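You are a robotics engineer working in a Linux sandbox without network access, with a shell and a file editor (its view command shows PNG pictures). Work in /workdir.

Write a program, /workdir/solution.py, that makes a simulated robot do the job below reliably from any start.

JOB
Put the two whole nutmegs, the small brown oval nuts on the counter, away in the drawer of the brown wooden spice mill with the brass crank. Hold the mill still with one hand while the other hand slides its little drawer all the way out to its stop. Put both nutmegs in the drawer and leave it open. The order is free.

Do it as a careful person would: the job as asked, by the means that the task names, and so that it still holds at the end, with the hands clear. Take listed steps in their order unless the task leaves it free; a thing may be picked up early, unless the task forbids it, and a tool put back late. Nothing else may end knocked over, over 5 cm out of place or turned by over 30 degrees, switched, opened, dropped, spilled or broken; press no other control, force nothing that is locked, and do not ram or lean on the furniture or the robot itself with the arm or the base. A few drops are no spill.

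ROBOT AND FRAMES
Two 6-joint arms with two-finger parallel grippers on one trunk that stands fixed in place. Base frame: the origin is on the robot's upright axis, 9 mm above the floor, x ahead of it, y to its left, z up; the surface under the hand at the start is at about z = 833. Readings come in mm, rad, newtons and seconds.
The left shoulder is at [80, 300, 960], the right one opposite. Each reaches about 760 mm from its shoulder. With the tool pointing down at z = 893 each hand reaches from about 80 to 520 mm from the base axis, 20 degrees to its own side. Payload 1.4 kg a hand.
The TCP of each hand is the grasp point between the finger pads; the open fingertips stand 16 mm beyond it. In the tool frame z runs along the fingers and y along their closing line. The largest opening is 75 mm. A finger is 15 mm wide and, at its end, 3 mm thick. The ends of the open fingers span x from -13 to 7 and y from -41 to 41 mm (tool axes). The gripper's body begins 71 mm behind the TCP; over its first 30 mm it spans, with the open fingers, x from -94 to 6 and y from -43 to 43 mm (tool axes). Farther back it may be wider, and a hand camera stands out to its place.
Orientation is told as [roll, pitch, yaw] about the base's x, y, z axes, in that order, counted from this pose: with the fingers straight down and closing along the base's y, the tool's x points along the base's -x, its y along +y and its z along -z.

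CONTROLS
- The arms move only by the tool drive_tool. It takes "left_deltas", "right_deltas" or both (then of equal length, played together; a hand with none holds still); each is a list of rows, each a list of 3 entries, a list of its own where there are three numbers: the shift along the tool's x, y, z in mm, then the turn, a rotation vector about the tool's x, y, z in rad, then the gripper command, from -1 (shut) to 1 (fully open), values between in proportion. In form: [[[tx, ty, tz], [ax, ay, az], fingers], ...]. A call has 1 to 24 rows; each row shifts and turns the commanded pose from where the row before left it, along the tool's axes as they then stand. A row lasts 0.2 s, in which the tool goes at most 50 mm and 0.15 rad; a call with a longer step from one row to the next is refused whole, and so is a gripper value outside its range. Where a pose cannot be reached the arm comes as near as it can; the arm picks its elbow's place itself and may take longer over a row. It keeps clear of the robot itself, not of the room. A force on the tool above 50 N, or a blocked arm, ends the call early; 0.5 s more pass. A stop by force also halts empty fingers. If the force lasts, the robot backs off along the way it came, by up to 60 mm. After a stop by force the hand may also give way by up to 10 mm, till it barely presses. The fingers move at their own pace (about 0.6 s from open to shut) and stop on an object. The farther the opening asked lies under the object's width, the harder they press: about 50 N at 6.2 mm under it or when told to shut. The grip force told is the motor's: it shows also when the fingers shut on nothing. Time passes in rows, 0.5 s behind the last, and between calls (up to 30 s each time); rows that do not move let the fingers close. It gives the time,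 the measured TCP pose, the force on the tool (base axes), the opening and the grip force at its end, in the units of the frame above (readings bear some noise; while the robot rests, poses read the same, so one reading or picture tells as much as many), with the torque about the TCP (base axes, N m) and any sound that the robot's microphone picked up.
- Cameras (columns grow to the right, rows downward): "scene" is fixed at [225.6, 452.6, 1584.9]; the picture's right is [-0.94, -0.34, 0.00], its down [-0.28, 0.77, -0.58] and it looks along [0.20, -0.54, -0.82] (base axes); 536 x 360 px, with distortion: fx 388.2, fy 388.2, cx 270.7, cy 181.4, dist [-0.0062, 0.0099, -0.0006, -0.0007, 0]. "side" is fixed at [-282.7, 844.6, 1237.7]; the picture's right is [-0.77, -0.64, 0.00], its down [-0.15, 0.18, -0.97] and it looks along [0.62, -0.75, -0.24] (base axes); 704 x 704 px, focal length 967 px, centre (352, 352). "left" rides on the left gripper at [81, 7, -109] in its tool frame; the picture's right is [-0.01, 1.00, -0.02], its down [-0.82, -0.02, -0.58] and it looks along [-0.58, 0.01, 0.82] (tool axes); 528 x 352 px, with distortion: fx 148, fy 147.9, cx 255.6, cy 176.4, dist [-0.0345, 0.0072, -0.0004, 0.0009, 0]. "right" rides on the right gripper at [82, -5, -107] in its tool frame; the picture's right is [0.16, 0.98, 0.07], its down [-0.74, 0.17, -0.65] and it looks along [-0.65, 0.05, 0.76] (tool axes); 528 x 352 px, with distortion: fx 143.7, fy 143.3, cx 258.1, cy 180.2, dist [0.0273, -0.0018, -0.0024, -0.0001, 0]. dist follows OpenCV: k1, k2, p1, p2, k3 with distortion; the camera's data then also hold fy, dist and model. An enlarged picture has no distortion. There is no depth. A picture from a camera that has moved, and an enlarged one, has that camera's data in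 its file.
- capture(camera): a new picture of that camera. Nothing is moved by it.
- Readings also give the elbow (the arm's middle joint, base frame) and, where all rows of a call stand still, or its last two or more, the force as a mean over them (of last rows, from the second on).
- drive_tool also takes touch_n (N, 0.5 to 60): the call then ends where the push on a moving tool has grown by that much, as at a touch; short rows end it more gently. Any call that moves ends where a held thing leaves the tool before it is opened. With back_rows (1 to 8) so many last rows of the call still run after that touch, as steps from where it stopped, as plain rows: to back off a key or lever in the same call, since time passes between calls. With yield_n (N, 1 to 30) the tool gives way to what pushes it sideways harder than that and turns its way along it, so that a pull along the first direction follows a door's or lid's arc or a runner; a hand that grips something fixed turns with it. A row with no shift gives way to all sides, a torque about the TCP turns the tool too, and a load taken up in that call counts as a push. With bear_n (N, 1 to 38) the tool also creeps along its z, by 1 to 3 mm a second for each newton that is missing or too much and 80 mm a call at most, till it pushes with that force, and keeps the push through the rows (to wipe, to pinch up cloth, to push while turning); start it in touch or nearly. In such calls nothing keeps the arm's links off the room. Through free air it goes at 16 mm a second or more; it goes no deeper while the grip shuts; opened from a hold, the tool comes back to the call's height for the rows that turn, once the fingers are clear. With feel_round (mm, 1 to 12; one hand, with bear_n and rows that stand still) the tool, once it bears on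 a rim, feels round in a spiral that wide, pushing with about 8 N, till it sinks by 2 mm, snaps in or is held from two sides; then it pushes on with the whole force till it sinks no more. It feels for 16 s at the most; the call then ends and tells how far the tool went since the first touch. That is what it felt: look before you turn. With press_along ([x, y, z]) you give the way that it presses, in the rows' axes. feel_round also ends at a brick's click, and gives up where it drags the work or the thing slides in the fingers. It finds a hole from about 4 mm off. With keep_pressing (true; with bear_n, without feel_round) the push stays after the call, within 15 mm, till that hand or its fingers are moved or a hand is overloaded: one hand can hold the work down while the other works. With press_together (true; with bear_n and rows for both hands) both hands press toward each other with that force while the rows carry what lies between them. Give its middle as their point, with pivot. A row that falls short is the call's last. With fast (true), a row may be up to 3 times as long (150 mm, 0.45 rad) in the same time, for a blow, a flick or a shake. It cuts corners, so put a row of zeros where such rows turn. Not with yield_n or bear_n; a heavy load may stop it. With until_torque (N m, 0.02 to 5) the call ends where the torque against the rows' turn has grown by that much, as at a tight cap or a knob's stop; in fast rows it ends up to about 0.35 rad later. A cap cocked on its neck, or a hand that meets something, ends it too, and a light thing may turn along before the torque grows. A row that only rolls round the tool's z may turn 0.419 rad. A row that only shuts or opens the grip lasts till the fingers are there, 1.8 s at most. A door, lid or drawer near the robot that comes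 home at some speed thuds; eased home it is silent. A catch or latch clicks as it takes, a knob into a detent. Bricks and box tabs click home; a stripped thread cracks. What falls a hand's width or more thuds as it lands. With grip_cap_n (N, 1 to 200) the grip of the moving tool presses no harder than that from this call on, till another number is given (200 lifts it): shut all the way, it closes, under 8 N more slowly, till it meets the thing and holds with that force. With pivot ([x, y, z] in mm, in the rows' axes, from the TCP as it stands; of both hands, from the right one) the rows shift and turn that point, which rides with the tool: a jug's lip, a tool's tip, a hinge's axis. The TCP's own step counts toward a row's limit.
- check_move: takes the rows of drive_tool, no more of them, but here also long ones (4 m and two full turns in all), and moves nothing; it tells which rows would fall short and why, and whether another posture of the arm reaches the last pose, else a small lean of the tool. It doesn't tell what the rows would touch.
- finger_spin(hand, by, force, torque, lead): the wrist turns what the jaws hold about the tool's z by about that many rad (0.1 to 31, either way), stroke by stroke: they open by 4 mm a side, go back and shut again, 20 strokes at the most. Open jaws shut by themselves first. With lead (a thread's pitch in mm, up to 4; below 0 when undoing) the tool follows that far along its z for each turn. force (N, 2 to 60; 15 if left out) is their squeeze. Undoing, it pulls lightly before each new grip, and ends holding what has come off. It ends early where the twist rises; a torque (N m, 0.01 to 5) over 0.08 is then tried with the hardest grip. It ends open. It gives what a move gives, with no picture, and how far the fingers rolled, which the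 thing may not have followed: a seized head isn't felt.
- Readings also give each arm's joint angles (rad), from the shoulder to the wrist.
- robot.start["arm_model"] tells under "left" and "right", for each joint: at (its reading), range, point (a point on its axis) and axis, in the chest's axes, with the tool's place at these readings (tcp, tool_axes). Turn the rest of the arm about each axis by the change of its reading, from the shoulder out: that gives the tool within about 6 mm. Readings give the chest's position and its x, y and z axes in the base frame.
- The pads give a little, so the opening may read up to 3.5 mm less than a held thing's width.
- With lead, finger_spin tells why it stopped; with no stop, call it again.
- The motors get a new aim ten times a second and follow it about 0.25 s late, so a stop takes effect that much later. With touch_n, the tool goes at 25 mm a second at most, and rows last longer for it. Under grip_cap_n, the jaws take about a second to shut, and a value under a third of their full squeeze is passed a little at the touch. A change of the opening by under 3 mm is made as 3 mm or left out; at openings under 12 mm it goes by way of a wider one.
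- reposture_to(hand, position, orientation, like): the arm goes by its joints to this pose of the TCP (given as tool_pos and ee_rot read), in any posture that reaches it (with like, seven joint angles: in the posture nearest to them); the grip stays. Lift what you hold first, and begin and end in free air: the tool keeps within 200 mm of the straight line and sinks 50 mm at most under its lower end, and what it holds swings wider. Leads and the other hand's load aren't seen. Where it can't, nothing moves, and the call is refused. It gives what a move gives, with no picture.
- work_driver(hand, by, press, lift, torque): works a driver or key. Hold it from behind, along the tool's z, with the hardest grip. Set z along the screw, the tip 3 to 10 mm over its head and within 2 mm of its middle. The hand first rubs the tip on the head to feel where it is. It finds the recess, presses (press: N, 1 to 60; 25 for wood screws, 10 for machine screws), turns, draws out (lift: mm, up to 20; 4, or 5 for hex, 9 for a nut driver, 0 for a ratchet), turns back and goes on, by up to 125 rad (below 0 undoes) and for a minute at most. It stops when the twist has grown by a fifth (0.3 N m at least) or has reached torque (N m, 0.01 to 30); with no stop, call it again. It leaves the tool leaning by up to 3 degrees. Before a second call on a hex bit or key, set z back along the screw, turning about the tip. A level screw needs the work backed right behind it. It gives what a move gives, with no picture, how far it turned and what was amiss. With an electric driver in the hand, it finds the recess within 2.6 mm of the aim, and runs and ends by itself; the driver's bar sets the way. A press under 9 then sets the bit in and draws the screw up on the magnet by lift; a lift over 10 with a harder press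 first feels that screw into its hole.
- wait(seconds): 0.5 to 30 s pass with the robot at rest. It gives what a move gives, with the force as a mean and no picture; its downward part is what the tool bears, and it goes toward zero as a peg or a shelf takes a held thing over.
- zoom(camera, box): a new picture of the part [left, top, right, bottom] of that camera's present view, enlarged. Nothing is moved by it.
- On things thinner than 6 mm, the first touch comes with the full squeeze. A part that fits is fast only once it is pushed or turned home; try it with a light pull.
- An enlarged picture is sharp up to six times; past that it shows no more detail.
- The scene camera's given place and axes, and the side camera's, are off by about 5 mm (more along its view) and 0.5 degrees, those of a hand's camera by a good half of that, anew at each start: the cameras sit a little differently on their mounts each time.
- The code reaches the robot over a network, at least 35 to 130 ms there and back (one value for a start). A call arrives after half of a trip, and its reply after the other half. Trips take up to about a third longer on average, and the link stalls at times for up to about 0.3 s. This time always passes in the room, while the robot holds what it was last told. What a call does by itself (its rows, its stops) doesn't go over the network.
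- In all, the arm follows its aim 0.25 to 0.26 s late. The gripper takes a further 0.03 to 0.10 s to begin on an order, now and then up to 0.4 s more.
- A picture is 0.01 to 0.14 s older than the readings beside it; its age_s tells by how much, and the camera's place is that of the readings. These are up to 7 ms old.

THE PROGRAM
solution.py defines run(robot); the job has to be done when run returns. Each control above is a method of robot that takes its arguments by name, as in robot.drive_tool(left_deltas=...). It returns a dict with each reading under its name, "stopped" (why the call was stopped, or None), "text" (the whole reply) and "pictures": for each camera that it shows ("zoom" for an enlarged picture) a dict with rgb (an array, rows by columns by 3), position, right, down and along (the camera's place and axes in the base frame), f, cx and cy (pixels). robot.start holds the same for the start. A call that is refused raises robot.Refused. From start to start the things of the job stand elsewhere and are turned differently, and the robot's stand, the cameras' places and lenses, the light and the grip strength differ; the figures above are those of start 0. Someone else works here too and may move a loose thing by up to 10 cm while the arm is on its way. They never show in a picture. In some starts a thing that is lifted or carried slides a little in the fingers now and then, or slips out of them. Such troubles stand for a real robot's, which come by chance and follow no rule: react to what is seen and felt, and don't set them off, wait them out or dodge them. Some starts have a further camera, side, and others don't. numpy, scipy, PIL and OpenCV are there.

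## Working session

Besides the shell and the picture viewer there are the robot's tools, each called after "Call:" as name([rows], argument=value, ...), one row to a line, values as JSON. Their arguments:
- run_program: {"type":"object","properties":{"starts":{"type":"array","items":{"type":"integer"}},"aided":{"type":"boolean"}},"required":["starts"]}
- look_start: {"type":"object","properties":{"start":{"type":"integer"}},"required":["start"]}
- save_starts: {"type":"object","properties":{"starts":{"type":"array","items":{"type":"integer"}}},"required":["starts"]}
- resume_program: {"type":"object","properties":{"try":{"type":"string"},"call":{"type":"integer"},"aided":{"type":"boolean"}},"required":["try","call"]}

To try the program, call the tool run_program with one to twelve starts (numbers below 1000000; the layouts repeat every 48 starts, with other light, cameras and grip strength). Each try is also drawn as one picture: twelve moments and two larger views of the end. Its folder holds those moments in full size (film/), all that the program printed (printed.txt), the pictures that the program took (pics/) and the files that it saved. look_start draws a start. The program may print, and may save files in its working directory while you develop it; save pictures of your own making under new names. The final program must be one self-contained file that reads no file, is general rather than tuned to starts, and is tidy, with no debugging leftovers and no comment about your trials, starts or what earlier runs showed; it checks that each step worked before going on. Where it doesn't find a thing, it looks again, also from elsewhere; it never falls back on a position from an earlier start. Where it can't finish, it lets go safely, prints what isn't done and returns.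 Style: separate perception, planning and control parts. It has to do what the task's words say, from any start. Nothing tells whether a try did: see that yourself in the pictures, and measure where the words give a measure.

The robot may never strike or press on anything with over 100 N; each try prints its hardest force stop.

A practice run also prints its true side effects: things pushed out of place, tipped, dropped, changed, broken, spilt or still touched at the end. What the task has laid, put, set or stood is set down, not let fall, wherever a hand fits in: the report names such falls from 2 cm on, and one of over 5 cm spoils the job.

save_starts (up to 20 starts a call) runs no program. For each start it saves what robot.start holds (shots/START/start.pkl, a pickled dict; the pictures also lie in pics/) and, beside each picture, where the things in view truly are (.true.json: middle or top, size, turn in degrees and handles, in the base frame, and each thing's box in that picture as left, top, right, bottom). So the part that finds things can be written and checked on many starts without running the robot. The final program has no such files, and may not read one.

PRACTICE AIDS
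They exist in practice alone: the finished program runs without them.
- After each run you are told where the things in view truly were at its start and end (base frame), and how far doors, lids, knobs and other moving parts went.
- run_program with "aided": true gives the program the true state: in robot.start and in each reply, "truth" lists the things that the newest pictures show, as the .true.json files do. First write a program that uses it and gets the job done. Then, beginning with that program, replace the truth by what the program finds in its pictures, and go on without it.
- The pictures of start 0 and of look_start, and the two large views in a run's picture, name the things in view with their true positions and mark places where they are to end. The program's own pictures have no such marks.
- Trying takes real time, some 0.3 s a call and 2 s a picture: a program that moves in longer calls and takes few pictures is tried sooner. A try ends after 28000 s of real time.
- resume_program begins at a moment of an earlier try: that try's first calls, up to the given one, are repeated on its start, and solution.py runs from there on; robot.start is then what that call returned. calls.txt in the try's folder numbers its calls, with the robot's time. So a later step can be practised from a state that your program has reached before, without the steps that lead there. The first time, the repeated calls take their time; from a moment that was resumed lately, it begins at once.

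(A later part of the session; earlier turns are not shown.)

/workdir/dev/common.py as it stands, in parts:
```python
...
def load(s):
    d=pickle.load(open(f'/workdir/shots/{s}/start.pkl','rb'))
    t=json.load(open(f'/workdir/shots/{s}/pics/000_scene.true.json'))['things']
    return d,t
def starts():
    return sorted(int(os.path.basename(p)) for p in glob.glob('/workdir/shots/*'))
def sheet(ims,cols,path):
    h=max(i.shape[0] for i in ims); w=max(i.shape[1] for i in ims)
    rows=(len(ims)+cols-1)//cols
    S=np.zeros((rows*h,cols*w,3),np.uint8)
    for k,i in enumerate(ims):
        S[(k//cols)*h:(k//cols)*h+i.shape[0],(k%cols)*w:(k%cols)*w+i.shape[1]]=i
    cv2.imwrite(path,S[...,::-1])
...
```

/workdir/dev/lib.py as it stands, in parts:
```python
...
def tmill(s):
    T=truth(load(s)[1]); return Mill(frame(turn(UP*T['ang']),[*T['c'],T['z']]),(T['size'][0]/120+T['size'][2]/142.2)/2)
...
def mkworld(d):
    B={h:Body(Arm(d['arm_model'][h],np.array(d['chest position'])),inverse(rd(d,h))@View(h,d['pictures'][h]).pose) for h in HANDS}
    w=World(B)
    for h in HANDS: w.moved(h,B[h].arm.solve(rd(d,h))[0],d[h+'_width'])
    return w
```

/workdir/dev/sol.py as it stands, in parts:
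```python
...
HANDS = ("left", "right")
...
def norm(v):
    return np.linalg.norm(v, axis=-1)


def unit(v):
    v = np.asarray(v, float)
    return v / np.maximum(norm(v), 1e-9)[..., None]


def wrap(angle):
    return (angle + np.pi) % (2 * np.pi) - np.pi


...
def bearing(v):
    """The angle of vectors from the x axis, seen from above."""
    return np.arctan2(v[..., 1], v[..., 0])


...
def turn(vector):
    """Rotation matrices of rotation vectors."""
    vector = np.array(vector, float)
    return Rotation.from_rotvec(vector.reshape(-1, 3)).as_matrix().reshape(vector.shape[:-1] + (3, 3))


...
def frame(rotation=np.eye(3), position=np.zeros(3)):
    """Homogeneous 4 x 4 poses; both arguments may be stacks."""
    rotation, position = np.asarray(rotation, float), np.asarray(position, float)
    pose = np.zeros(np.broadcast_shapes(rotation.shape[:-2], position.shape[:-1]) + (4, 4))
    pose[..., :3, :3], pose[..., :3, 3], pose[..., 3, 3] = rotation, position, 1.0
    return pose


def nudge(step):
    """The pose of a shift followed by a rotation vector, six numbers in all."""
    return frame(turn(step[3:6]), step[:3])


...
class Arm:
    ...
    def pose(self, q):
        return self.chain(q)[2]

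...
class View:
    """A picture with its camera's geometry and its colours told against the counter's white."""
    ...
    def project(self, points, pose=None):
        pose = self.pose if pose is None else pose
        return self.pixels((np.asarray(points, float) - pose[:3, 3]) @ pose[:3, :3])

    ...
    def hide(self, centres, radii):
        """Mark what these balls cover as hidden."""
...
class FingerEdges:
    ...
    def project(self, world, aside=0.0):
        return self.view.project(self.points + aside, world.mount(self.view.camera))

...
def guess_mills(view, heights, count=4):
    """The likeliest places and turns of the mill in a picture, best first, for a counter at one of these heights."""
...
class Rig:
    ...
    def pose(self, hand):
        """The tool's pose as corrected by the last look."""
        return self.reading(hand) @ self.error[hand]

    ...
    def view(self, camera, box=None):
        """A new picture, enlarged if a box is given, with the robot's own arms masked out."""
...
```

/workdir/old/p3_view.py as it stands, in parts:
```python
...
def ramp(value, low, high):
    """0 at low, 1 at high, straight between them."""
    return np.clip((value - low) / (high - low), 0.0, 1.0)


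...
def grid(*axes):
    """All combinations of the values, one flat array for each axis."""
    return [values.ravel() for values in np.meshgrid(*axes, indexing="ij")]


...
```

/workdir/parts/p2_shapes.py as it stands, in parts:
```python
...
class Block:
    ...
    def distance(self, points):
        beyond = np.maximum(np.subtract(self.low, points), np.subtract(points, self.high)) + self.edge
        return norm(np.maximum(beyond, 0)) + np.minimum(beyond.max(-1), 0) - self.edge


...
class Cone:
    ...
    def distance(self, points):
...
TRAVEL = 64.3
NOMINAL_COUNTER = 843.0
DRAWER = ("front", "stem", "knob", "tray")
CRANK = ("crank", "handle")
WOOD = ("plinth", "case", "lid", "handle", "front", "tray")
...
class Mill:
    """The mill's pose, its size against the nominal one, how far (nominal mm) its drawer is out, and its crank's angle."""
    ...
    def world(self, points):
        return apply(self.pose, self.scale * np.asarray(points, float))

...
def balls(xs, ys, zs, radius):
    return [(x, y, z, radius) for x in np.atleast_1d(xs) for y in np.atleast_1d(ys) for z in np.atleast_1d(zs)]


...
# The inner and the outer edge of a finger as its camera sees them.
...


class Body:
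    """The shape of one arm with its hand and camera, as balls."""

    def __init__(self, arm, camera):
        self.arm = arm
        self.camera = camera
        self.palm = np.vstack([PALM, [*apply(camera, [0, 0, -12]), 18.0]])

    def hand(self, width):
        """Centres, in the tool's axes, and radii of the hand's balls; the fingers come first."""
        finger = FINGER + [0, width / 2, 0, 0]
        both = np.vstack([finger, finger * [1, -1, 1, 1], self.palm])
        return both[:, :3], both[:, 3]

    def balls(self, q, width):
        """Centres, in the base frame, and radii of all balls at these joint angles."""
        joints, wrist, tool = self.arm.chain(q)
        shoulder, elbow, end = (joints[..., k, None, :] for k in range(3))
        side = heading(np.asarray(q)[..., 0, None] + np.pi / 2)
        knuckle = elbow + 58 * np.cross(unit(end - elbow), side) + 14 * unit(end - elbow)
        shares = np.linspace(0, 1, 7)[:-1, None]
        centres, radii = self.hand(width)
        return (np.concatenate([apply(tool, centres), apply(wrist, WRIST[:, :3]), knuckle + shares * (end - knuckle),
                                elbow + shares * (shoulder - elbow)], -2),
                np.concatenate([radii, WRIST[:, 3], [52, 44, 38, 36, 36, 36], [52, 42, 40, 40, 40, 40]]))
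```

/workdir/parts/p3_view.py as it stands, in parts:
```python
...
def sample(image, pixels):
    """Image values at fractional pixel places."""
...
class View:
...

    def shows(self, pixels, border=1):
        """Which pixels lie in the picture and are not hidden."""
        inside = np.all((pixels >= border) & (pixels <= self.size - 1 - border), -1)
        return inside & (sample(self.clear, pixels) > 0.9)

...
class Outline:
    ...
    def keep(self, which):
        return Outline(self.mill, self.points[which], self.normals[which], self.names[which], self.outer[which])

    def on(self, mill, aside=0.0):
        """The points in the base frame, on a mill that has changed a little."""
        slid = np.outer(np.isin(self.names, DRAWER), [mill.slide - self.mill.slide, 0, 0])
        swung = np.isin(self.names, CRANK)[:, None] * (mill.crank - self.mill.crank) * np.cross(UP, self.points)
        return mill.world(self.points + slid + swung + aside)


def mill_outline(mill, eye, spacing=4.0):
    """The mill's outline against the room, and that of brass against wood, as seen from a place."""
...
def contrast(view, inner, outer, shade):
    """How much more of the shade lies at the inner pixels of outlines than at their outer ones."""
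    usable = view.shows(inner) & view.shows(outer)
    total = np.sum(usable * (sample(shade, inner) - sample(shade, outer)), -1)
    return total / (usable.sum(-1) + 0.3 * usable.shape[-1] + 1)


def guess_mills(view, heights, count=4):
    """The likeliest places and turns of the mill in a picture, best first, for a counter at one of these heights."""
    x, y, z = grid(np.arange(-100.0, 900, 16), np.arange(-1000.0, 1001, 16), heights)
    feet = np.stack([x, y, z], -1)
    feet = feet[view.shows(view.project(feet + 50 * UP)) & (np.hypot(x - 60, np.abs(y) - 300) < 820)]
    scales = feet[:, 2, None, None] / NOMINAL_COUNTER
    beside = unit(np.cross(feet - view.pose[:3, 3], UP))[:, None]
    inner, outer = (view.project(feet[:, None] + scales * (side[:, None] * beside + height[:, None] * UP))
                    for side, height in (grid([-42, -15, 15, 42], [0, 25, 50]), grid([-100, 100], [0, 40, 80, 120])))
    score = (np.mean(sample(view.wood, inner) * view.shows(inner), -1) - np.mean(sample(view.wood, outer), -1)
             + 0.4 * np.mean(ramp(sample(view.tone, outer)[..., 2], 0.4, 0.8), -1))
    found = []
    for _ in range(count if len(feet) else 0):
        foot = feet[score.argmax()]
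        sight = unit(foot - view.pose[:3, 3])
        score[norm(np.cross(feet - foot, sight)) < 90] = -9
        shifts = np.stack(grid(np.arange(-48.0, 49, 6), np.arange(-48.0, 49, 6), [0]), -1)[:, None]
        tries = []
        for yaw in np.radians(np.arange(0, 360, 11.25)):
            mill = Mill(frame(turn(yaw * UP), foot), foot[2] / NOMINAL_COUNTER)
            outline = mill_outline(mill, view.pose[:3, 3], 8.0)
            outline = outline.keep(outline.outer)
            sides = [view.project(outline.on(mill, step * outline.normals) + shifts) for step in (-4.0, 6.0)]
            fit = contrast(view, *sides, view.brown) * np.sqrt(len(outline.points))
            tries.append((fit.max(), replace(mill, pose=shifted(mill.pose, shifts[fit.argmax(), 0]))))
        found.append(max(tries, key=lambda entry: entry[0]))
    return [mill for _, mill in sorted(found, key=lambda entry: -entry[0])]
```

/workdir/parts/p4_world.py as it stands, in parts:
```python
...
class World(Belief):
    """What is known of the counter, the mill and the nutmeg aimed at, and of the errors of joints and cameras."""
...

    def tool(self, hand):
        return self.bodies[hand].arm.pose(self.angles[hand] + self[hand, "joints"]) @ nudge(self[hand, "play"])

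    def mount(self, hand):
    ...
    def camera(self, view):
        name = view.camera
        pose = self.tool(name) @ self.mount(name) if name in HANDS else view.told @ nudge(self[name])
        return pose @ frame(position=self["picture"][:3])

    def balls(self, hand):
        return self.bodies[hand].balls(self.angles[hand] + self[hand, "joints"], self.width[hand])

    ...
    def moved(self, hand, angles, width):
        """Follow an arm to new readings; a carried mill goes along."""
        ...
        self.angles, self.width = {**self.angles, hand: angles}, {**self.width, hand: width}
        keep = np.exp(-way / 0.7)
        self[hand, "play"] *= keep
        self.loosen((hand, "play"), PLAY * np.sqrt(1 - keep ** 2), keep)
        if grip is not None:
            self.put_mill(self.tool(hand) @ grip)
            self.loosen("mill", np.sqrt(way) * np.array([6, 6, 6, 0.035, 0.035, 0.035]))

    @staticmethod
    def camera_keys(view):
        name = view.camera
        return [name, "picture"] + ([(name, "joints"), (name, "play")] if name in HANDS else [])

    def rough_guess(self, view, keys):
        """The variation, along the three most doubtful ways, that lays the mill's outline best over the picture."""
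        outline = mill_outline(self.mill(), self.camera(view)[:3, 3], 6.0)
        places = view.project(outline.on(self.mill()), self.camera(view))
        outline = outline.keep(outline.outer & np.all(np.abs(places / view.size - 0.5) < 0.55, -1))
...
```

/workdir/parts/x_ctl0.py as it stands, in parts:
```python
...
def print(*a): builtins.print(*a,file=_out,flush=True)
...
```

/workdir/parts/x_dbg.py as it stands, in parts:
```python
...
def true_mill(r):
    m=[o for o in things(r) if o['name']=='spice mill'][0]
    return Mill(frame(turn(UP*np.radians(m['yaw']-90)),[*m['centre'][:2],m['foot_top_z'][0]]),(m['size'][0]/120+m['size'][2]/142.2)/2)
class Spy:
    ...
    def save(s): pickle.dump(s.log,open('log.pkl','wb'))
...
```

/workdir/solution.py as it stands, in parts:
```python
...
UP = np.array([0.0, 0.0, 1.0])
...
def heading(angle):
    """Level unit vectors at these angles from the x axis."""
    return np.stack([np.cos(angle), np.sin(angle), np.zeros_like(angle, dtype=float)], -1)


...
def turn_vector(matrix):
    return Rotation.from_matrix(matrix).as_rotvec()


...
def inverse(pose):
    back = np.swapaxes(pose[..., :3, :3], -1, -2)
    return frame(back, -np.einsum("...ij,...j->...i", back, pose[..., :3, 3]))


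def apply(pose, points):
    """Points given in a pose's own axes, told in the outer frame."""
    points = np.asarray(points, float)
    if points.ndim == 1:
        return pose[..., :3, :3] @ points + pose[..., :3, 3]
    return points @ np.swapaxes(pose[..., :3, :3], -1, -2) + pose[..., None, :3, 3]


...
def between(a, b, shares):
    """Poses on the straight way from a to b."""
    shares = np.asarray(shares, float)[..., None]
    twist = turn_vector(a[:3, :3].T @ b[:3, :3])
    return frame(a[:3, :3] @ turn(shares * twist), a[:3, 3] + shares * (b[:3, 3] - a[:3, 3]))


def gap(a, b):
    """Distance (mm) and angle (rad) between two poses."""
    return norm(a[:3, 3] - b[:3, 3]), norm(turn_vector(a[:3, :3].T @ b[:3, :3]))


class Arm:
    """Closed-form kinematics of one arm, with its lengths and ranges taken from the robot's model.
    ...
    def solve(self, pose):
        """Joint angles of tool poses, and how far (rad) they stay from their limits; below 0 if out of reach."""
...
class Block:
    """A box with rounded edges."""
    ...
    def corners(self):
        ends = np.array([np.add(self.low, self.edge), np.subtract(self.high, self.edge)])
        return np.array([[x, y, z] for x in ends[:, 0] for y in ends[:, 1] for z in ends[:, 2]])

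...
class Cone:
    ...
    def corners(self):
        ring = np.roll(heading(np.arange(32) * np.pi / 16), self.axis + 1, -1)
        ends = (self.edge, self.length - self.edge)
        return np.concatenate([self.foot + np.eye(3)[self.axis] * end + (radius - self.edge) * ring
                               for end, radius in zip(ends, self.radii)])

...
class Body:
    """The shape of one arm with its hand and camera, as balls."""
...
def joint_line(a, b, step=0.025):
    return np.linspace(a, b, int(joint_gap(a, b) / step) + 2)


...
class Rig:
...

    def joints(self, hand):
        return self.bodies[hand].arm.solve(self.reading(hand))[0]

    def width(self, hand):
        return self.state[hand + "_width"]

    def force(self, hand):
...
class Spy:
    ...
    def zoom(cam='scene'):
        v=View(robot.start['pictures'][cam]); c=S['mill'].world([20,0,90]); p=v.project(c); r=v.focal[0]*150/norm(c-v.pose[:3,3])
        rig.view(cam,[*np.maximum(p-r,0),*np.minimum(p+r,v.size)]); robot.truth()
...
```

```bash
cd /workdir && python3 - <<'E'
p=open('parts/p2_shapes.py').read()
a=p.index('FINGER_LINES = '); b=p.index('\n\n\nclass Body')
p=p[:a]+'''FINGER_LINES = ([(-2, -0.5, 15), (-14, 0.1, 7), (-32, 1.6, -10), (-50, 3.6, -25)],
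                [(6, 3.0, 13), (6, 5.0, 2), (6, 6.7, -9), (6, 13.4, -26), (6, 20.8, -43)])'''+p[b:]
open('parts/p2_shapes.py','w').write(p)
E
cd dev && cat > t_guess.py <<'E'
from lib import *
for s in starts():
    d=load(s)[0]; w=mkworld(d); m=tmill(s); line='%3d'%s; t=time.time()
    for c in ('scene','side'):
        if c not in d['pictures']: continue
        v=View(c,d['pictures'][c])
        for h in HANDS: b=w.balls(h); v.hide(b[0],b[1]+10)
        G=guess_mills(v,[900.],3)
        err=[norm(v.project(g.world([0,0,50]))-v.project(m.world([0,0,50])))/v.focal[0]*norm(m.pose[:3,3]-v.pose[:3,3]) for g in G]
        k=np.argmin(err); line+=' | %s rank %d err %3d yaw %4d'%(c,k,err[k],np.degrees(wrap(bearing(G[k].pose[:3,0])-bearing(m.pose[:3,0]))))
    print(line,'%.1fs'%(time.time()-t))
E
python3 t_guess.py
```

```text
  0 | scene rank 0 err  18 yaw   38 | side rank 0 err  14 yaw  -29 2.5s
  1 | scene rank 0 err   4 yaw   -6 | side rank 0 err  12 yaw   -6 2.3s
  2 | scene rank 0 err  18 yaw  173 | side rank 0 err   5 yaw   -6 2.2s
  3 | scene rank 0 err  12 yaw   -4 | side rank 0 err  10 yaw  -71 2.3s
  4 | scene rank 0 err  14 yaw    0 1.1s
  5 | scene rank 0 err  14 yaw   -2 | side rank 0 err  19 yaw    9 2.4s
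  6 | scene rank 0 err  23 yaw -180 | side rank 0 err  14 yaw    0 2.4s
  7 | scene rank 1 err  14 yaw    5 | side rank 0 err  23 yaw  -39 2.4s
  8 | scene rank 0 err   8 yaw   -6 | side rank 0 err  13 yaw -175 2.4s
  9 | scene rank 0 err  27 yaw    4 | side rank 0 err   3 yaw    4 2.2s
 10 | scene rank 0 err   4 yaw   -2 | side rank 0 err   4 yaw   -2 2.5s
 11 | scene rank 0 err  19 yaw  176 | side rank 0 err  16 yaw  -93 2.3s
 12 | scene rank 0 err   7 yaw  -88 | side rank 0 err  19 yaw    1 2.2s
 13 | scene rank 0 err  20 yaw  179 | side rank 0 err  28 yaw  100 2.3s
 14 | scene rank 0 err  24 yaw  177 | side rank 0 err  26 yaw   87 2.3s
 15 | scene rank 0 err  13 yaw    7 | side rank 0 err  12 yaw   -3 2.3s
 16 | scene rank 0 err  12 yaw    3 | side rank 0 err  27 yaw -109 2.3s
 17 | scene rank 0 err  12 yaw   -4 | side rank 0 err  10 yaw   -4 2.2s
 18 | scene rank 0 err  19 yaw  -93 | side rank 0 err  22 yaw   86 2.3s
 19 | scene rank 0 err   6 yaw    5 | side rank 0 err  16 yaw  -95 2.4s
 20 | scene rank 0 err  18 yaw   91 | side rank 0 err  20 yaw    1 2.3s
 21 | scene rank 0 err   6 yaw    1 | side rank 1 err 177 yaw -100 2.4s
 22 | scene rank 0 err   1 yaw    2 | side rank 0 err  37 yaw  -65 2.4s
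 23 | scene rank 0 err   8 yaw    0 | side rank 0 err  30 yaw   33 2.4s
 24 | scene rank 0 err  19 yaw    0 | side rank 0 err  15 yaw -168 2.3s
 25 | scene rank 0 err  19 yaw   80 | side rank 0 err  18 yaw -178 2.3s
 26 | scene rank 0 err  11 yaw   -7 | side rank 0 err   3 yaw    3 2.2s
 27 | scene rank 0 err   6 yaw   -8 | side rank 0 err  14 yaw   92 2.3s
 28 | scene rank 0 err  13 yaw  -89 | side rank 0 err  13 yaw    0 2.3s
 29 | scene rank 0 err   0 yaw   -2 | side rank 0 err   0 yaw   -2 2.2s
 30 | scene rank 0 err  33 yaw -120 | side rank 0 err  18 yaw    2 2.2s
 31 | scene rank 0 err  19 yaw   -1 | side rank 1 err   5 yaw    9 2.1s
 32 | scene rank 0 err  12 yaw    2 | side rank 0 err  17 yaw   -9 2.3s
 33 | scene rank 0 err   4 yaw  -89 | side rank 0 err  23 yaw  -77 2.3s
 34 | scene rank 0 err  25 yaw   -5 | side rank 1 err  46 yaw   16 2.3s
 35 | scene rank 1 err  21 yaw  173 | side rank 2 err 152 yaw   38 2.3s
 36 | scene rank 0 err  21 yaw  -17 | side rank 0 err  25 yaw  -62 2.4s
 37 | scene rank 0 err  28 yaw  -73 | side rank 0 err   7 yaw  -96 2.2s
 38 | scene rank 0 err  10 yaw    1 | side rank 0 err  12 yaw    1 2.2s
 39 | scene rank 2 err  39 yaw  -40 | side rank 0 err  24 yaw -175 2.3s
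 40 | scene rank 0 err   7 yaw -179 | side rank 0 err  16 yaw  -89 2.2s
 41 | scene rank 1 err  13 yaw  -94 | side rank 1 err  13 yaw  -49 2.2s
 42 | scene rank 0 err  19 yaw  -90 | side rank 1 err  69 yaw  -90 2.3s
 43 | scene rank 0 err  16 yaw   94 | side rank 0 err   9 yaw  173 2.3s
 44 | scene rank 0 err  13 yaw    2 | side rank 0 err  15 yaw  -98 2.2s
 45 | scene rank 0 err  15 yaw  -86 | side rank 0 err  22 yaw   93 2.3s
 46 | scene rank 0 err  12 yaw   -4 | side rank 0 err  11 yaw  -71 2.4s
 47 | scene rank 0 err  14 yaw    3 | side rank 0 err  11 yaw -165 2.2s
 48 | scene rank 0 err  16 yaw  -40 | side rank 1 err  28 yaw  150 2.3s
 49 | scene rank 0 err   6 yaw  -74 | side rank 1 err  32 yaw   26 2.3s
 50 | scene rank 0 err  19 yaw   94 | side rank 2 err  27 yaw -141 2.3s
 51 | scene rank 0 err 119 yaw  142 | side rank 0 err  19 yaw  -83 2.2s
 62 | scene rank 0 err  15 yaw  177 | side rank 0 err  20 yaw   87 2.2s
 96 | scene rank 0 err  24 yaw    4 | side rank 0 err  11 yaw   60 2.3s
 99 | scene rank 0 err   6 yaw   -4 | side rank 0 err  23 yaw   -4 2.2s
110 | scene rank 0 err  19 yaw   -2 | side rank 0 err  27 yaw -160 2.2s
```

```bash
cd /workdir && python3 - <<'E'
p=open('parts/p3_view.py').read()
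a=p.index('def guess_mills')
p=p[:a]+'''def wooden_spots(view, count):
    """Places within reach, at the counter's middling height, where a picture shows a block of dark wood on a light ground."""
    x, y, z = grid(np.arange(-100.0, 900, 14), np.arange(-1100.0, 1101, 14), [np.mean(COUNTER_HEIGHTS)])
    feet = np.stack([x, y, z], -1)
    feet = feet[view.shows(view.project(feet + 50 * UP)) & (np.hypot(x - 60, np.abs(y) - 300) < 900)]
    beside = unit(np.cross(feet - view.pose[:3, 3], UP))[:, None]
    inner, outer = (view.project(feet[:, None] + side[:, None] * beside + height[:, None] * UP)
                    for side, height in (grid([-44, -15, 15, 44], [0, 27, 54]), grid([-110, 110], [0, 40, 80, 120])))
    score = (np.mean(sample(view.wood, inner) * view.shows(inner), -1) - np.mean(sample(view.wood, outer), -1)
             + 0.4 * np.mean(ramp(sample(view.tone, outer)[..., 2], 0.4, 0.8), -1))
    spots = []
    for _ in range(count if len(feet) else 0):
        spots.append(feet[score.argmax()] + 50 * UP)
        score[norm(np.cross(feet + 50 * UP - spots[-1], unit(spots[-1] - view.pose[:3, 3]))) < 90] = -9
    return spots


def guess_mills(view, heights, count=4):
    """The likeliest poses of the mill in a picture, best first, for a counter at one of these heights."""
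    eye = view.pose[:3, 3]
    found = []
    for spot in wooden_spots(view, count):
        steps = np.arange(-45.0, 46, 5) * view.focal[0] / norm(spot - eye)
        shifts = np.stack(grid(steps, steps), -1)
        tries = []
        for yaw in np.radians(np.arange(0, 360, 15)):
            outline = mill_outline(Mill(frame(turn(yaw * UP), spot - 50 * UP), 1.0), eye, 10.0)
            outline = outline.keep(outline.outer)
            for height in heights:
                foot = eye + (spot - eye) * (height + 50 - eye[2]) / (spot[2] - eye[2]) - 50 * UP
                mill = Mill(frame(turn(yaw * UP), foot), height / NOMINAL_COUNTER)
                sides = [view.project(outline.on(mill, step * outline.normals)) + shifts[:, None] for step in (-4, 6)]
                fit = contrast(view, *sides, view.brown) * np.sqrt(len(outline.points))
                foot = view.meet(view.project(foot) + shifts[fit.argmax()], height)
                tries.append((fit.max(), replace(mill, pose=frame(mill.pose[:3, :3], foot))))
        found.append(max(tries, key=lambda entry: entry[0]))
    return [mill for _, mill in sorted(found, key=lambda entry: -entry[0])]
'''
p=p.replace('''    def shows(self, pixels''','''    def meet(self, pixels, height):
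        """Where the rays of these pixels meet a level plane."""
        rays = self.rays(pixels) @ self.pose[:3, :3].T
        return self.pose[:3, 3] + rays * (height - self.pose[2, 3]) / np.minimum(rays[..., 2:], -1e-3)

    def shows(self, pixels''')
open('parts/p3_view.py','w').write(p)
p=open('parts/p2_shapes.py').read()
p=p.replace("NOMINAL_COUNTER = 843.0\n","NOMINAL_COUNTER = 843.0\nCOUNTER_HEIGHTS = (840.0, 885.0, 930.0, 975.0)\n")
open('parts/p2_shapes.py','w').write(p)
E
cd dev && sed -i "s/guess_mills(v,\[900.\],3)/guess_mills(v,COUNTER_HEIGHTS,4)/; s/for c in ('scene','side'):/for c in ('scene',):/; s/    print(line,'%.1fs'%(time.time()-t))/    print(line[:3],line[17:].replace('err','').replace('yaw',''),'dz %d'%(G[k].pose[2,3]-m.pose[2,3]),end=' ;')/" t_guess.py && time python3 t_guess.py
```

```text
  0 0    2     0 dz 7 ;  1 0    6    -6 dz 9 ;  2 0    8     0 dz -23 ;  3 0    3     6 dz -43 ;  4 0    9     0 dz -14 ;  5 0    6    -2 dz -14 ;  6 0   13     0 dz -40 ;  7 0    7  -174 dz -15 ;  8 0    6     0 dz 7 ;  9 0   20     4 dz -15 ; 10 0    6    -2 dz -5 ; 11 0    4     8 dz -45 ; 12 0    9     9 dz -20 ; 13 0    6    -4 dz -4 ; 14 0   14     0 dz -4 ; 15 0   10     0 dz -41 ; 16 0    5     3 dz -22 ; 17 0    5     6 dz -49 ; 18 0    6     8 dz -2 ; 19 0   10     5 dz -34 ; 20 0   20     1 dz 5 ; 21 0    4     4 dz 14 ; 22 2    7     5 dz -14 ; 23 1    6    -4 dz -8 ; 24 1    3     0 dz 19 ; 25 0    6     1 dz -19 ; 26 0    5     0 dz -35 ; 27 0   16     0 dz -28 ; 28 0   19     4 dz 2 ; 29 0    4    -6 dz -3 ; 30 0   11     2 dz -12 ; 31 1   10   175 dz 10 ; 32 0    5     6 dz -35 ; 33 0   11     0 dz -7 ; 34 0    9    -2 dz -12 ; 35 0    6    -6 dz -8 ; 36 0    4    -2 dz -23 ; 37 0   10     1 dz -39 ; 38 0    4     4 dz -17 ; 39 0    9     0 dz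 -8 ; 40 0   12    -2 dz -4 ; 41 0    2     6 dz 10 ; 42 0    9     0 dz -23 ; 43 0   10    -3 dz -21 ; 44 0   12     0 dz -12 ; 45 0    7     6 dz -35 ; 46 0    1    -7 dz 7 ; 47 0    1    -4 dz -19 ; 48 0    5     0 dz 7 ; 49 0   12    -6 dz 9 ; 50 0    8     0 dz -23 ; 51 0   55    52 dz 1 ; 62 0    5     0 dz -3 ; 96 0    9     0 dz 7 ; 99 0    5    -8 dz -43 ;110 0    6     0 dz -48 ;
real	1m50.290s
user	1m48.347s
sys	0m0.415s
```

View /workdir/shots/51/pics/000_scene.png

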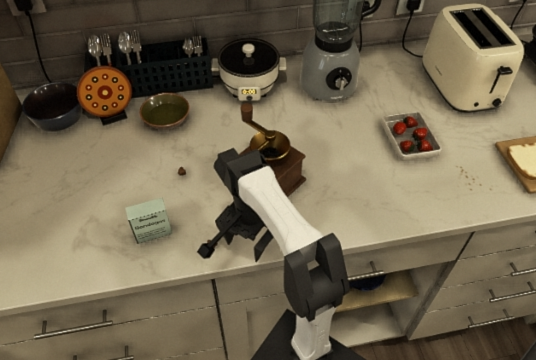

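```bash
cd /workdir/dev && cat > a.py <<'E'
from lib import *
seen=set()
for s in range(48):
    d=load(s)[0]; w=mkworld(d); m=tmill(s)
    for h in HANDS:
        q=w.angles[h]; B=w.bodies[h]; key=tuple(np.round(np.array(d[h+'_tool_pos'])*[1,1 if h=='left' else -1,1]/40))
        sg=1 if h=='left' else -1
        way=[q,np.array([q[0],-.45,1.75,1.65,0,0]),np.array([q[0],-.55,1.1,1.65,0,0]),np.array([q[0],-.3,.75,1.6,0,-1.9*sg])]
        L=np.concatenate([np.linspace(a,b,6)[:-1] for a,b in zip(way,way[1:])]+[way[-1][None]])
        c,r=B.balls(L,75); dm=(m.distance(c)-r).min(-1)
        if key not in seen:
            seen.add(key); T=B.arm.pose(L); C=T[-1]@B.camera
            print(s,h,d[h+'_tool_pos'],q,'\n   r',norm(T[:,:2,3]-B.arm.base[:2]).astype(int),'\n   z',T[:,2,3].astype(int),C[:3,3].astype(int),C[:3,2])
        if dm.min()<45: print('      mill close',s,h,dm[:6].astype(int))
E
python3 a.py
```

```text
0 left [397.6, 298.9, 886.2] [-0.    0.47  1.38  1.29  0.01  0.01] 
   r [337 308 272 234 192 150 169 182 189 189 182 197 215 236 256 274] 
   z [ 886  929  964  992 1011 1021 1057 1096 1138 1180 1223 1240 1261 1286 1313 1341] [ 244  179 1408] [ 0.64  0.55 -0.55]
1 left [307.0, 297.8, 885.4] [-0.01  0.14  1.82  1.17  0.    0.  ] 
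   r [247 235 219 200 177 150 169 182 189 189 182 197 215 236 256 274] 
   z [ 885  917  948  975 1000 1020 1057 1096 1138 1180 1223 1240 1261 1286 1313 1341] [ 244  171 1409] [ 0.61  0.62 -0.5 ]
1 right [305.5, -302.2, 884.5] [-0.    0.14  1.83  1.18  0.01 -0.  ] 
   r [245 234 219 199 176 150 169 182 189 189 182 197 215 236 256 274] 
   z [ 884  917  947  975 1000 1021 1057 1096 1138 1180 1223 1240 1261 1286 1313 1341] [ 243 -174 1404] [ 0.6  -0.63 -0.49]
2 left [398.0, 300.5, 887.2] [0.   0.46 1.38 1.29 0.01 0.  ] 
   r [338 308 273 234 192 150 169 182 189 189 182 197 215 236 256 274] 
   z [ 887  930  965  992 1011 1021 1057 1096 1138 1180 1223 1240 1261 1286 1313 1341] [ 244  179 1401] [ 0.66  0.62 -0.44]
3 left [153.4, 548.5, 1032.8] [ 1.06  0.06  1.31  1.77 -0.01  1.06] 
   r [265 238 213 189 168 150 169 182 189 188 182 196 215 236 256 274] 
   z [1032 1035 1035 1033 1028 1020 1057 1096 1137 1180 1222 1239 1261 1286 1313 1341] [ 256  403 1408] [-0.28  0.86 -0.43]
6 left [243.6, 464.3, 1033.7] [0.63 0.02 1.34 1.74 0.01 0.63] 
   r [246 225 204 185 167 150 169 182 189 189 182 197 215 236 256 274] 
   z [1033 1035 1034 1032 1027 1020 1057 1096 1137 1180 1223 1240 1261 1286 1313 1341] [ 284  307 1407] [ 0.11  0.88 -0.47]
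7 right [380.1, -406.6, 885.3] [-0.29  0.45  1.41  1.28 -0.01 -0.3 ] 
   r [337 307 272 233 192 150 169 182 189 189 182 197 215 236 256 274] 
   z [ 885  928  963  991 1010 1021 1057 1096 1138 1180 1223 1240 1261 1286 1313 1341] [ 274 -236 1407] [ 0.39 -0.81 -0.44]
9 left [306.4, 301.8, 1032.7] [ 0.    0.08  1.29  1.77 -0.    0.  ] 
   r [246 226 206 187 168 150 169 182 189 189 182 196 215 236 256 274] 
   z [1032 1035 1035 1033 1028 1021 1057 1096 1138 1180 1223 1240 1261 1286 1313 1341] [ 244  182 1407] [ 0.69  0.56 -0.46]
9 right [80.5, -563.6, 1035.0] [-1.33  0.    1.36  1.76  0.01 -1.32] 
   r [264 237 211 187 166 150 169 182 189 189 182 197 215 236 256 274] 
   z [1034 1036 1035 1032 1027 1020 1057 1096 1138 1180 1223 1240 1261 1286 1313 1341] [ 219 -449 1405] [-0.36 -0.77 -0.53]
10 left [298.7, 244.3, 1033.9] [-0.19  0.08  1.29  1.77  0.01 -0.19] 
   r [245 225 205 186 168 150 169 182 189 189 182 196 215 236 256 274] 
   z [1033 1036 1036 1033 1028 1021 1057 1096 1138 1180 1223 1240 1261 1286 1313 1341] [ 218  139 1413] [ 0.75  0.44 -0.5 ]
11 right [495.4, -298.1, 1036.5] [ 0.    0.36  0.96  1.32 -0.01 -0.  ] 
   r [435 379 321 263 206 150 169 182 189 189 182 197 215 236 256 274] 
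   z [1036 1045 1048 1045 1035 1020 1057 1096 1138 1180 1223 1240 1261 1286 1313 1341] [ 244 -181 1412] [ 0.67 -0.52 -0.53]
13 left [308.6, 299.3, 1032.9] [-0.01  0.08  1.29  1.76 -0.    0.  ] 
   r [248 228 208 188 169 150 169 182 189 189 182 196 215 236 256 274] 
   z [1032 1035 1036 1033 1028 1020 1057 1096 1138 1180 1223 1240 1261 1286 1313 1341] [ 240  178 1403] [ 0.61  0.6  -0.52]
17 left [299.3, 244.3, 892.1] [-0.19  0.12  1.81  1.2   0.   -0.19] 
   r [245 233 217 198 176 150 169 182 189 189 182 196 215 236 256 274] 
   z [ 892  923  952  978 1001 1021 1057 1096 1138 1180 1223 1240 1261 1286 1313 1341] [ 219  146 1411] [ 0.77  0.4  -0.5 ]
17 right [299.7, -377.6, 889.6] [-0.27  0.12  1.82  1.17  0.   -0.27] 
   r [251 238 221 201 177 150 169 182 189 189 182 197 215 236 256 274] 
   z [ 889  921  950  977 1001 1021 1057 1096 1138 1180 1223 1240 1261 1286 1313 1341] [ 269 -233 1406] [ 0.53 -0.69 -0.49]
      mill close 17 right [27 30 44 63 66 70]
18 left [300.2, 243.6, 868.3] [-0.19  0.16  1.87  1.1   0.01 -0.19] 
   r [246 237 222 202 178 150 169 182 189 189 182 197 215 236 256 274] 
   z [ 868  904  938  969  997 1020 1057 1096 1137 1180 1223 1239 1261 1286 1313 1341] [ 221  149 1407] [ 0.74  0.38 -0.55]
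      mill close 20 left [16 32 47 51 62 69]
      mill close 26 right [ 43  39  56  70  92 118]
      mill close 30 right [23 33 55 62 65 93]
      mill close 32 right [13 19 41 65 70 64]
35 right [378.3, -406.4, 884.9] [-0.29  0.45  1.41  1.28 -0.01 -0.3 ] 
   r [335 306 271 232 192 150 169 182 189 189 182 197 215 236 256 274] 
   z [ 884  927  963  990 1010 1020 1057 1096 1137 1180 1222 1239 1261 1286 1313 1340] [ 268 -232 1406] [ 0.45 -0.76 -0.47]
      mill close 35 right [51 38 48 65 71 96]
      mill close 37 right [ 30  48  57  63  83 103]
      mill close 42 right [28 42 31 41 61 82]
43 left [161.4, 540.3, 985.5] [1.03 0.03 1.53 1.57 0.   1.02] 
   r [260 236 212 190 169 150 169 182 189 189 182 197 215 236 256 274] 
   z [ 985  997 1006 1013 1018 1020 1057 1096 1138 1180 1223 1240 1261 1286 1313 1341] [ 258  399 1408] [-0.24  0.81 -0.54]
```

```bash
cd /workdir && cat > parts/p8_rig.py <<'E'


# ----------------------------------------------------------------------------------------------
# Control
# ----------------------------------------------------------------------------------------------

FULL_OPENING = 75.0
STIFFNESS = np.array([80e3, 80e3, 80e3, 10e3, 10e3, 10e3])


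class Rig:
    """Drives the soft arms to true poses and takes pictures, keeping the world's estimate up to date."""

    def __init__(self, robot):
        self.robot = robot
        self.state = robot.start
        chest = np.array(self.state["chest position"])
        self.arms = {hand: Arm(self.state["arm_model"][hand], chest) for hand in HANDS}
        cameras = {hand: inverse(self.reading(hand)) @ View(hand, self.state["pictures"][hand]).told for hand in HANDS}
        self.world = World({hand: Body(self.arms[hand], cameras[hand]) for hand in HANDS})
        self.take(self.state)
        self.command = dict(self.world.angles)
        self.opening = dict.fromkeys(HANDS, FULL_OPENING)
        self.load = dict.fromkeys(HANDS, (0.0, np.zeros(3)))

    def reading(self, hand):
        """The tool's pose as the motors tell it."""
        axes = Rotation.from_euler("xyz", self.state[hand + "_ee_rot"]).as_matrix() * [-1, 1, -1]
        return frame(axes, self.state[hand + "_tool_pos"])

    def take(self, state):
        self.state = state
        for hand in HANDS:
            self.world.moved(hand, self.arms[hand].solve(self.reading(hand))[0], state[hand + "_width"])

    def motor_angles(self, hand, poses):
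        """What the motors read when the tool truly has these poses."""
        return self.arms[hand].solve(poses @ inverse(nudge(self.world[hand, "play"])))[0] - self.world[hand, "joints"]

    def brace(self, hand, angles):
        """By how much the command has to lead these angles to bear the hand's load."""
        weight, centre = self.load[hand]
        heights = apply(self.arms[hand].pose(angles[..., None, :] + 1e-4 * np.eye(7, 6)), centre)[..., 2]
        return weight * (heights[..., :6] - heights[..., 6:]) / 1e-4 / STIFFNESS

    def play(self, hand, commands, **options):
        """Command these joint angles, one set a row. False if the robot stopped or fell short."""
        fingers = float(np.clip(2 * self.opening[hand] / FULL_OPENING - 1, -1, 1))
        for first in range(0, len(commands), 24):
            angles = np.array([self.command[hand], *commands[first:first + 24]])
            poses = self.arms[hand].pose(angles)
            rows = [[step[:3, 3].tolist(), turn_vector(step[:3, :3]).tolist(), fingers]
                    for step in inverse(poses[:-1]) @ poses[1:]]
            self.take(self.robot.drive_tool(**{hand + "_deltas": rows}, **options))
            self.command[hand] = angles[-1]
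            if self.state["stopped"] or "out of reach" in self.state["text"]:
                self.command[hand] = self.world.angles[hand]
                return False
        return True

    def sweep(self, hand, commands, pace, **options):
        """Run through closely spaced joint angles at up to pace mm a row, easing in and out."""
        arm = self.arms[hand]
        commands = np.vstack([self.command[hand], np.clip(commands, arm.low + [0.02, 0.02, 0.2, 0.02, 0.02, 0.02], arm.high - 0.02)])
        poses = arm.pose(commands)
        steps = inverse(poses[:-1]) @ poses[1:]
        swiftest = min(pace / 200, 0.13)
        cost = np.max([norm(steps[:, :3, 3]) / pace, norm(turn_vector(steps[:, :3, :3])) / swiftest,
                       np.abs(np.diff(commands, axis=0)).max(1) / (1.5 * swiftest)], 0)
        done = np.concatenate([[0], np.cumsum(cost + 1e-6)])
        count = int(np.ceil(done[-1])) + (2 if done[-1] > 1.5 else 0)
        speed = np.minimum(np.minimum(np.arange(count) + 1, count - np.arange(count)), 3)
        places = np.cumsum(speed) / speed.sum() * done[-1]
        return self.play(hand, np.stack([np.interp(places, done, joint) for joint in commands.T], -1), **options)

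    def follow(self, hand, path, pace=35.0):
        """Run along true joint angles through free air."""
        line = np.concatenate([joint_line(a, b, 0.01)[1:] for a, b in zip(path, path[1:])])
        lead = np.linspace(1, 0, len(line) + 1)[1:, None] * (self.command[hand] - self.world.angles[hand])
        return self.sweep(hand, line - self.world[hand, "joints"] + lead, pace)

    def trace(self, hand, poses, pace, **options):
        """Run through closely spaced true poses, keeping the lead that the command has now."""
        now, angles = self.world.angles[hand], self.motor_angles(hand, poses)
        lead = self.command[hand] - now - self.brace(hand, now)
        return self.sweep(hand, angles + self.brace(hand, angles) + lead, pace, **options)

    def glide(self, hand, target, pace=10.0, **options):
        return self.trace(hand, between(self.world.tool(hand), target, np.linspace(0, 1, 9)[1:]), pace, **options)

    def move(self, hand, target, pace=10.0, within=1.2, tries=3):
        """Go straight to a true pose, work off what the soft joints leave, and tell how far off the tool ends."""
        self.glide(hand, target, pace)
        for _ in range(tries):
            distance, angle = gap(self.world.tool(hand), target)
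            if (distance < within and angle < 0.03) or distance > 20:
                break
            self.glide(hand, between(self.world.tool(hand), target, 0.8), pace)
        return gap(self.world.tool(hand), target)[0]

    def bear(self, hand, weight, centre, pace=6.0):
        """Let the hand take up a weight (N) that acts at a point in its axes; below 0 it presses down."""
        before = self.brace(hand, self.world.angles[hand])
        self.load[hand] = weight, centre
        change = self.brace(hand, self.world.angles[hand]) - before
        self.sweep(hand, self.command[hand] + np.linspace(0, 1, 9)[1:, None] * change, pace)

    def relax(self, hand, share=1.0):
        """Bring the command back to where the hand is, so that it stops pushing."""
        self.load[hand] = 0.0, np.zeros(3)
        change = self.world.angles[hand] - self.command[hand]
        self.sweep(hand, self.command[hand] + np.linspace(0, share, 5)[1:, None] * change, 5.0)

    def fingers(self, hand, opening, **options):
        self.opening[hand] = opening
        self.play(hand, [self.command[hand]] * 3, **options)
        return self.world.width[hand]

    def view(self, camera, box=None):
        """A new picture, enlarged if a box is given."""
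        if box is None:
            picture = self.robot.capture(camera=camera)["pictures"][camera]
        else:
            picture = self.robot.zoom(camera=camera, box=[int(edge) for edge in box])["pictures"]["zoom"]
        return self.world.masked(View(camera, picture))
E
python3 - <<'E'
p=open('/workdir/parts/p4_world.py').read()
p=p.replace('''    @staticmethod
    def camera_keys''','''    def masked(self, view):
        """A picture that was just taken, with its camera placed as believed and the arms marked as hiding."""
        view.pose = self.camera(view)
        for hand in HANDS:
            centres, radii = self.balls(hand)
            view.hide(centres, radii + (3 if hand == view.camera else 10))
        return view

    @staticmethod
    def camera_keys''')
p=p.replace('''    def tool(self, hand):
        return self.bodies[hand].arm.pose(self.angles[hand] + self[hand, "joints"]) @ nudge(self[hand, "play"])
''','''    def joints(self, hand):
        return self.angles[hand] + self[hand, "joints"]

    def tool(self, hand):
        return self.bodies[hand].arm.pose(self.joints(hand)) @ nudge(self[hand, "play"])
''').replace('''self.bodies[hand].balls(self.angles[hand] + self[hand, "joints"], self.width[hand])''','''self.bodies[hand].balls(self.bodies[hand].arm.solve(self.tool(hand))[0], self.width[hand])''')
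open('/workdir/parts/p4_world.py','w').write(p)
E
cat > parts/e5.py <<'E'
def run(robot):
    robot=Spy(robot)
    try: main(robot)
    finally: robot.save()
def box_of(v,c,rad):
    p=v.project(c+rad*np.vstack([np.eye(3),-np.eye(3)])); lo=np.maximum(p.min(0),0); hi=np.minimum(p.max(0),v.size)
    return [*lo,*hi] if (hi-lo).min()>20 else None
def main(robot):
    rig=Rig(robot); w=rig.world; mill=true_mill(robot.start); c=mill.world([0,0,90])
    fixed=[k for k in ('scene','side') if k in robot.start['pictures']]
    def posture(h,b):
        sg=1 if h=='left' else -1; b=b*sg
        roll=1 if b<.2 else -1
        return np.array([sg*np.clip(b+roll*.85,-.3,1.),-.3,.75,1.6,0,1.9*roll*sg])
    for h in HANDS:
        q=w.joints(h); b=bearing(c-rig.arms[h].base)
        rig.follow(h,[q,np.array([q[0],-.45,1.75,1.65,0,q[5]]),np.array([q[0],-.55,1.1,1.65,0,0]),posture(h,b)])
    for k in fixed+list(HANDS):
        v=rig.view(k); b=box_of(v,c,150)
        if b: rig.view(k,b)
        if k in HANDS:
            b=box_of(v,c+150*heading(bearing(c)+np.pi/2)-60*UP,380)
            if b: rig.view(k,b)
    for h in HANDS:
        rig.follow(h,[w.joints(h),posture(h,bearing(c-rig.arms[h].base)+.6)]); rig.view(h)
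    for k in fixed: rig.view(k)
E
cat parts/p*.py parts/x_dbg.py parts/e5.py > solution.py
cd dev && cat > a.py <<'E'
from lib import *
ims=[]
for s,c in ((14,'scene'),(43,'scene'),(17,'scene'),(3,'scene')):
    d=load(s)[0]; v=View(c,d['pictures'][c]); im=(255*(d['pictures'][c]['rgb']/255)**.6).astype(np.uint8)
    for b in (Block((-110,-400,850),(150,400,895),0),Block((-80,-30,895),(-20,30,1450),0),Block((-90,-90,1400),(170,90,1560),0)):
        P=b.corners(); p=v.project(P)
        for i in range(8):
            for j in range(i):
                if (P[i]!=P[j]).sum()==1: cv2.line(im,tuple(p[i].astype(int)),tuple(p[j].astype(int)),(0,255,0))
    ims.append(im)
sheet(ims,2,'../pics/a.png')
E
python3 a.py
```

```text
(no output)
```

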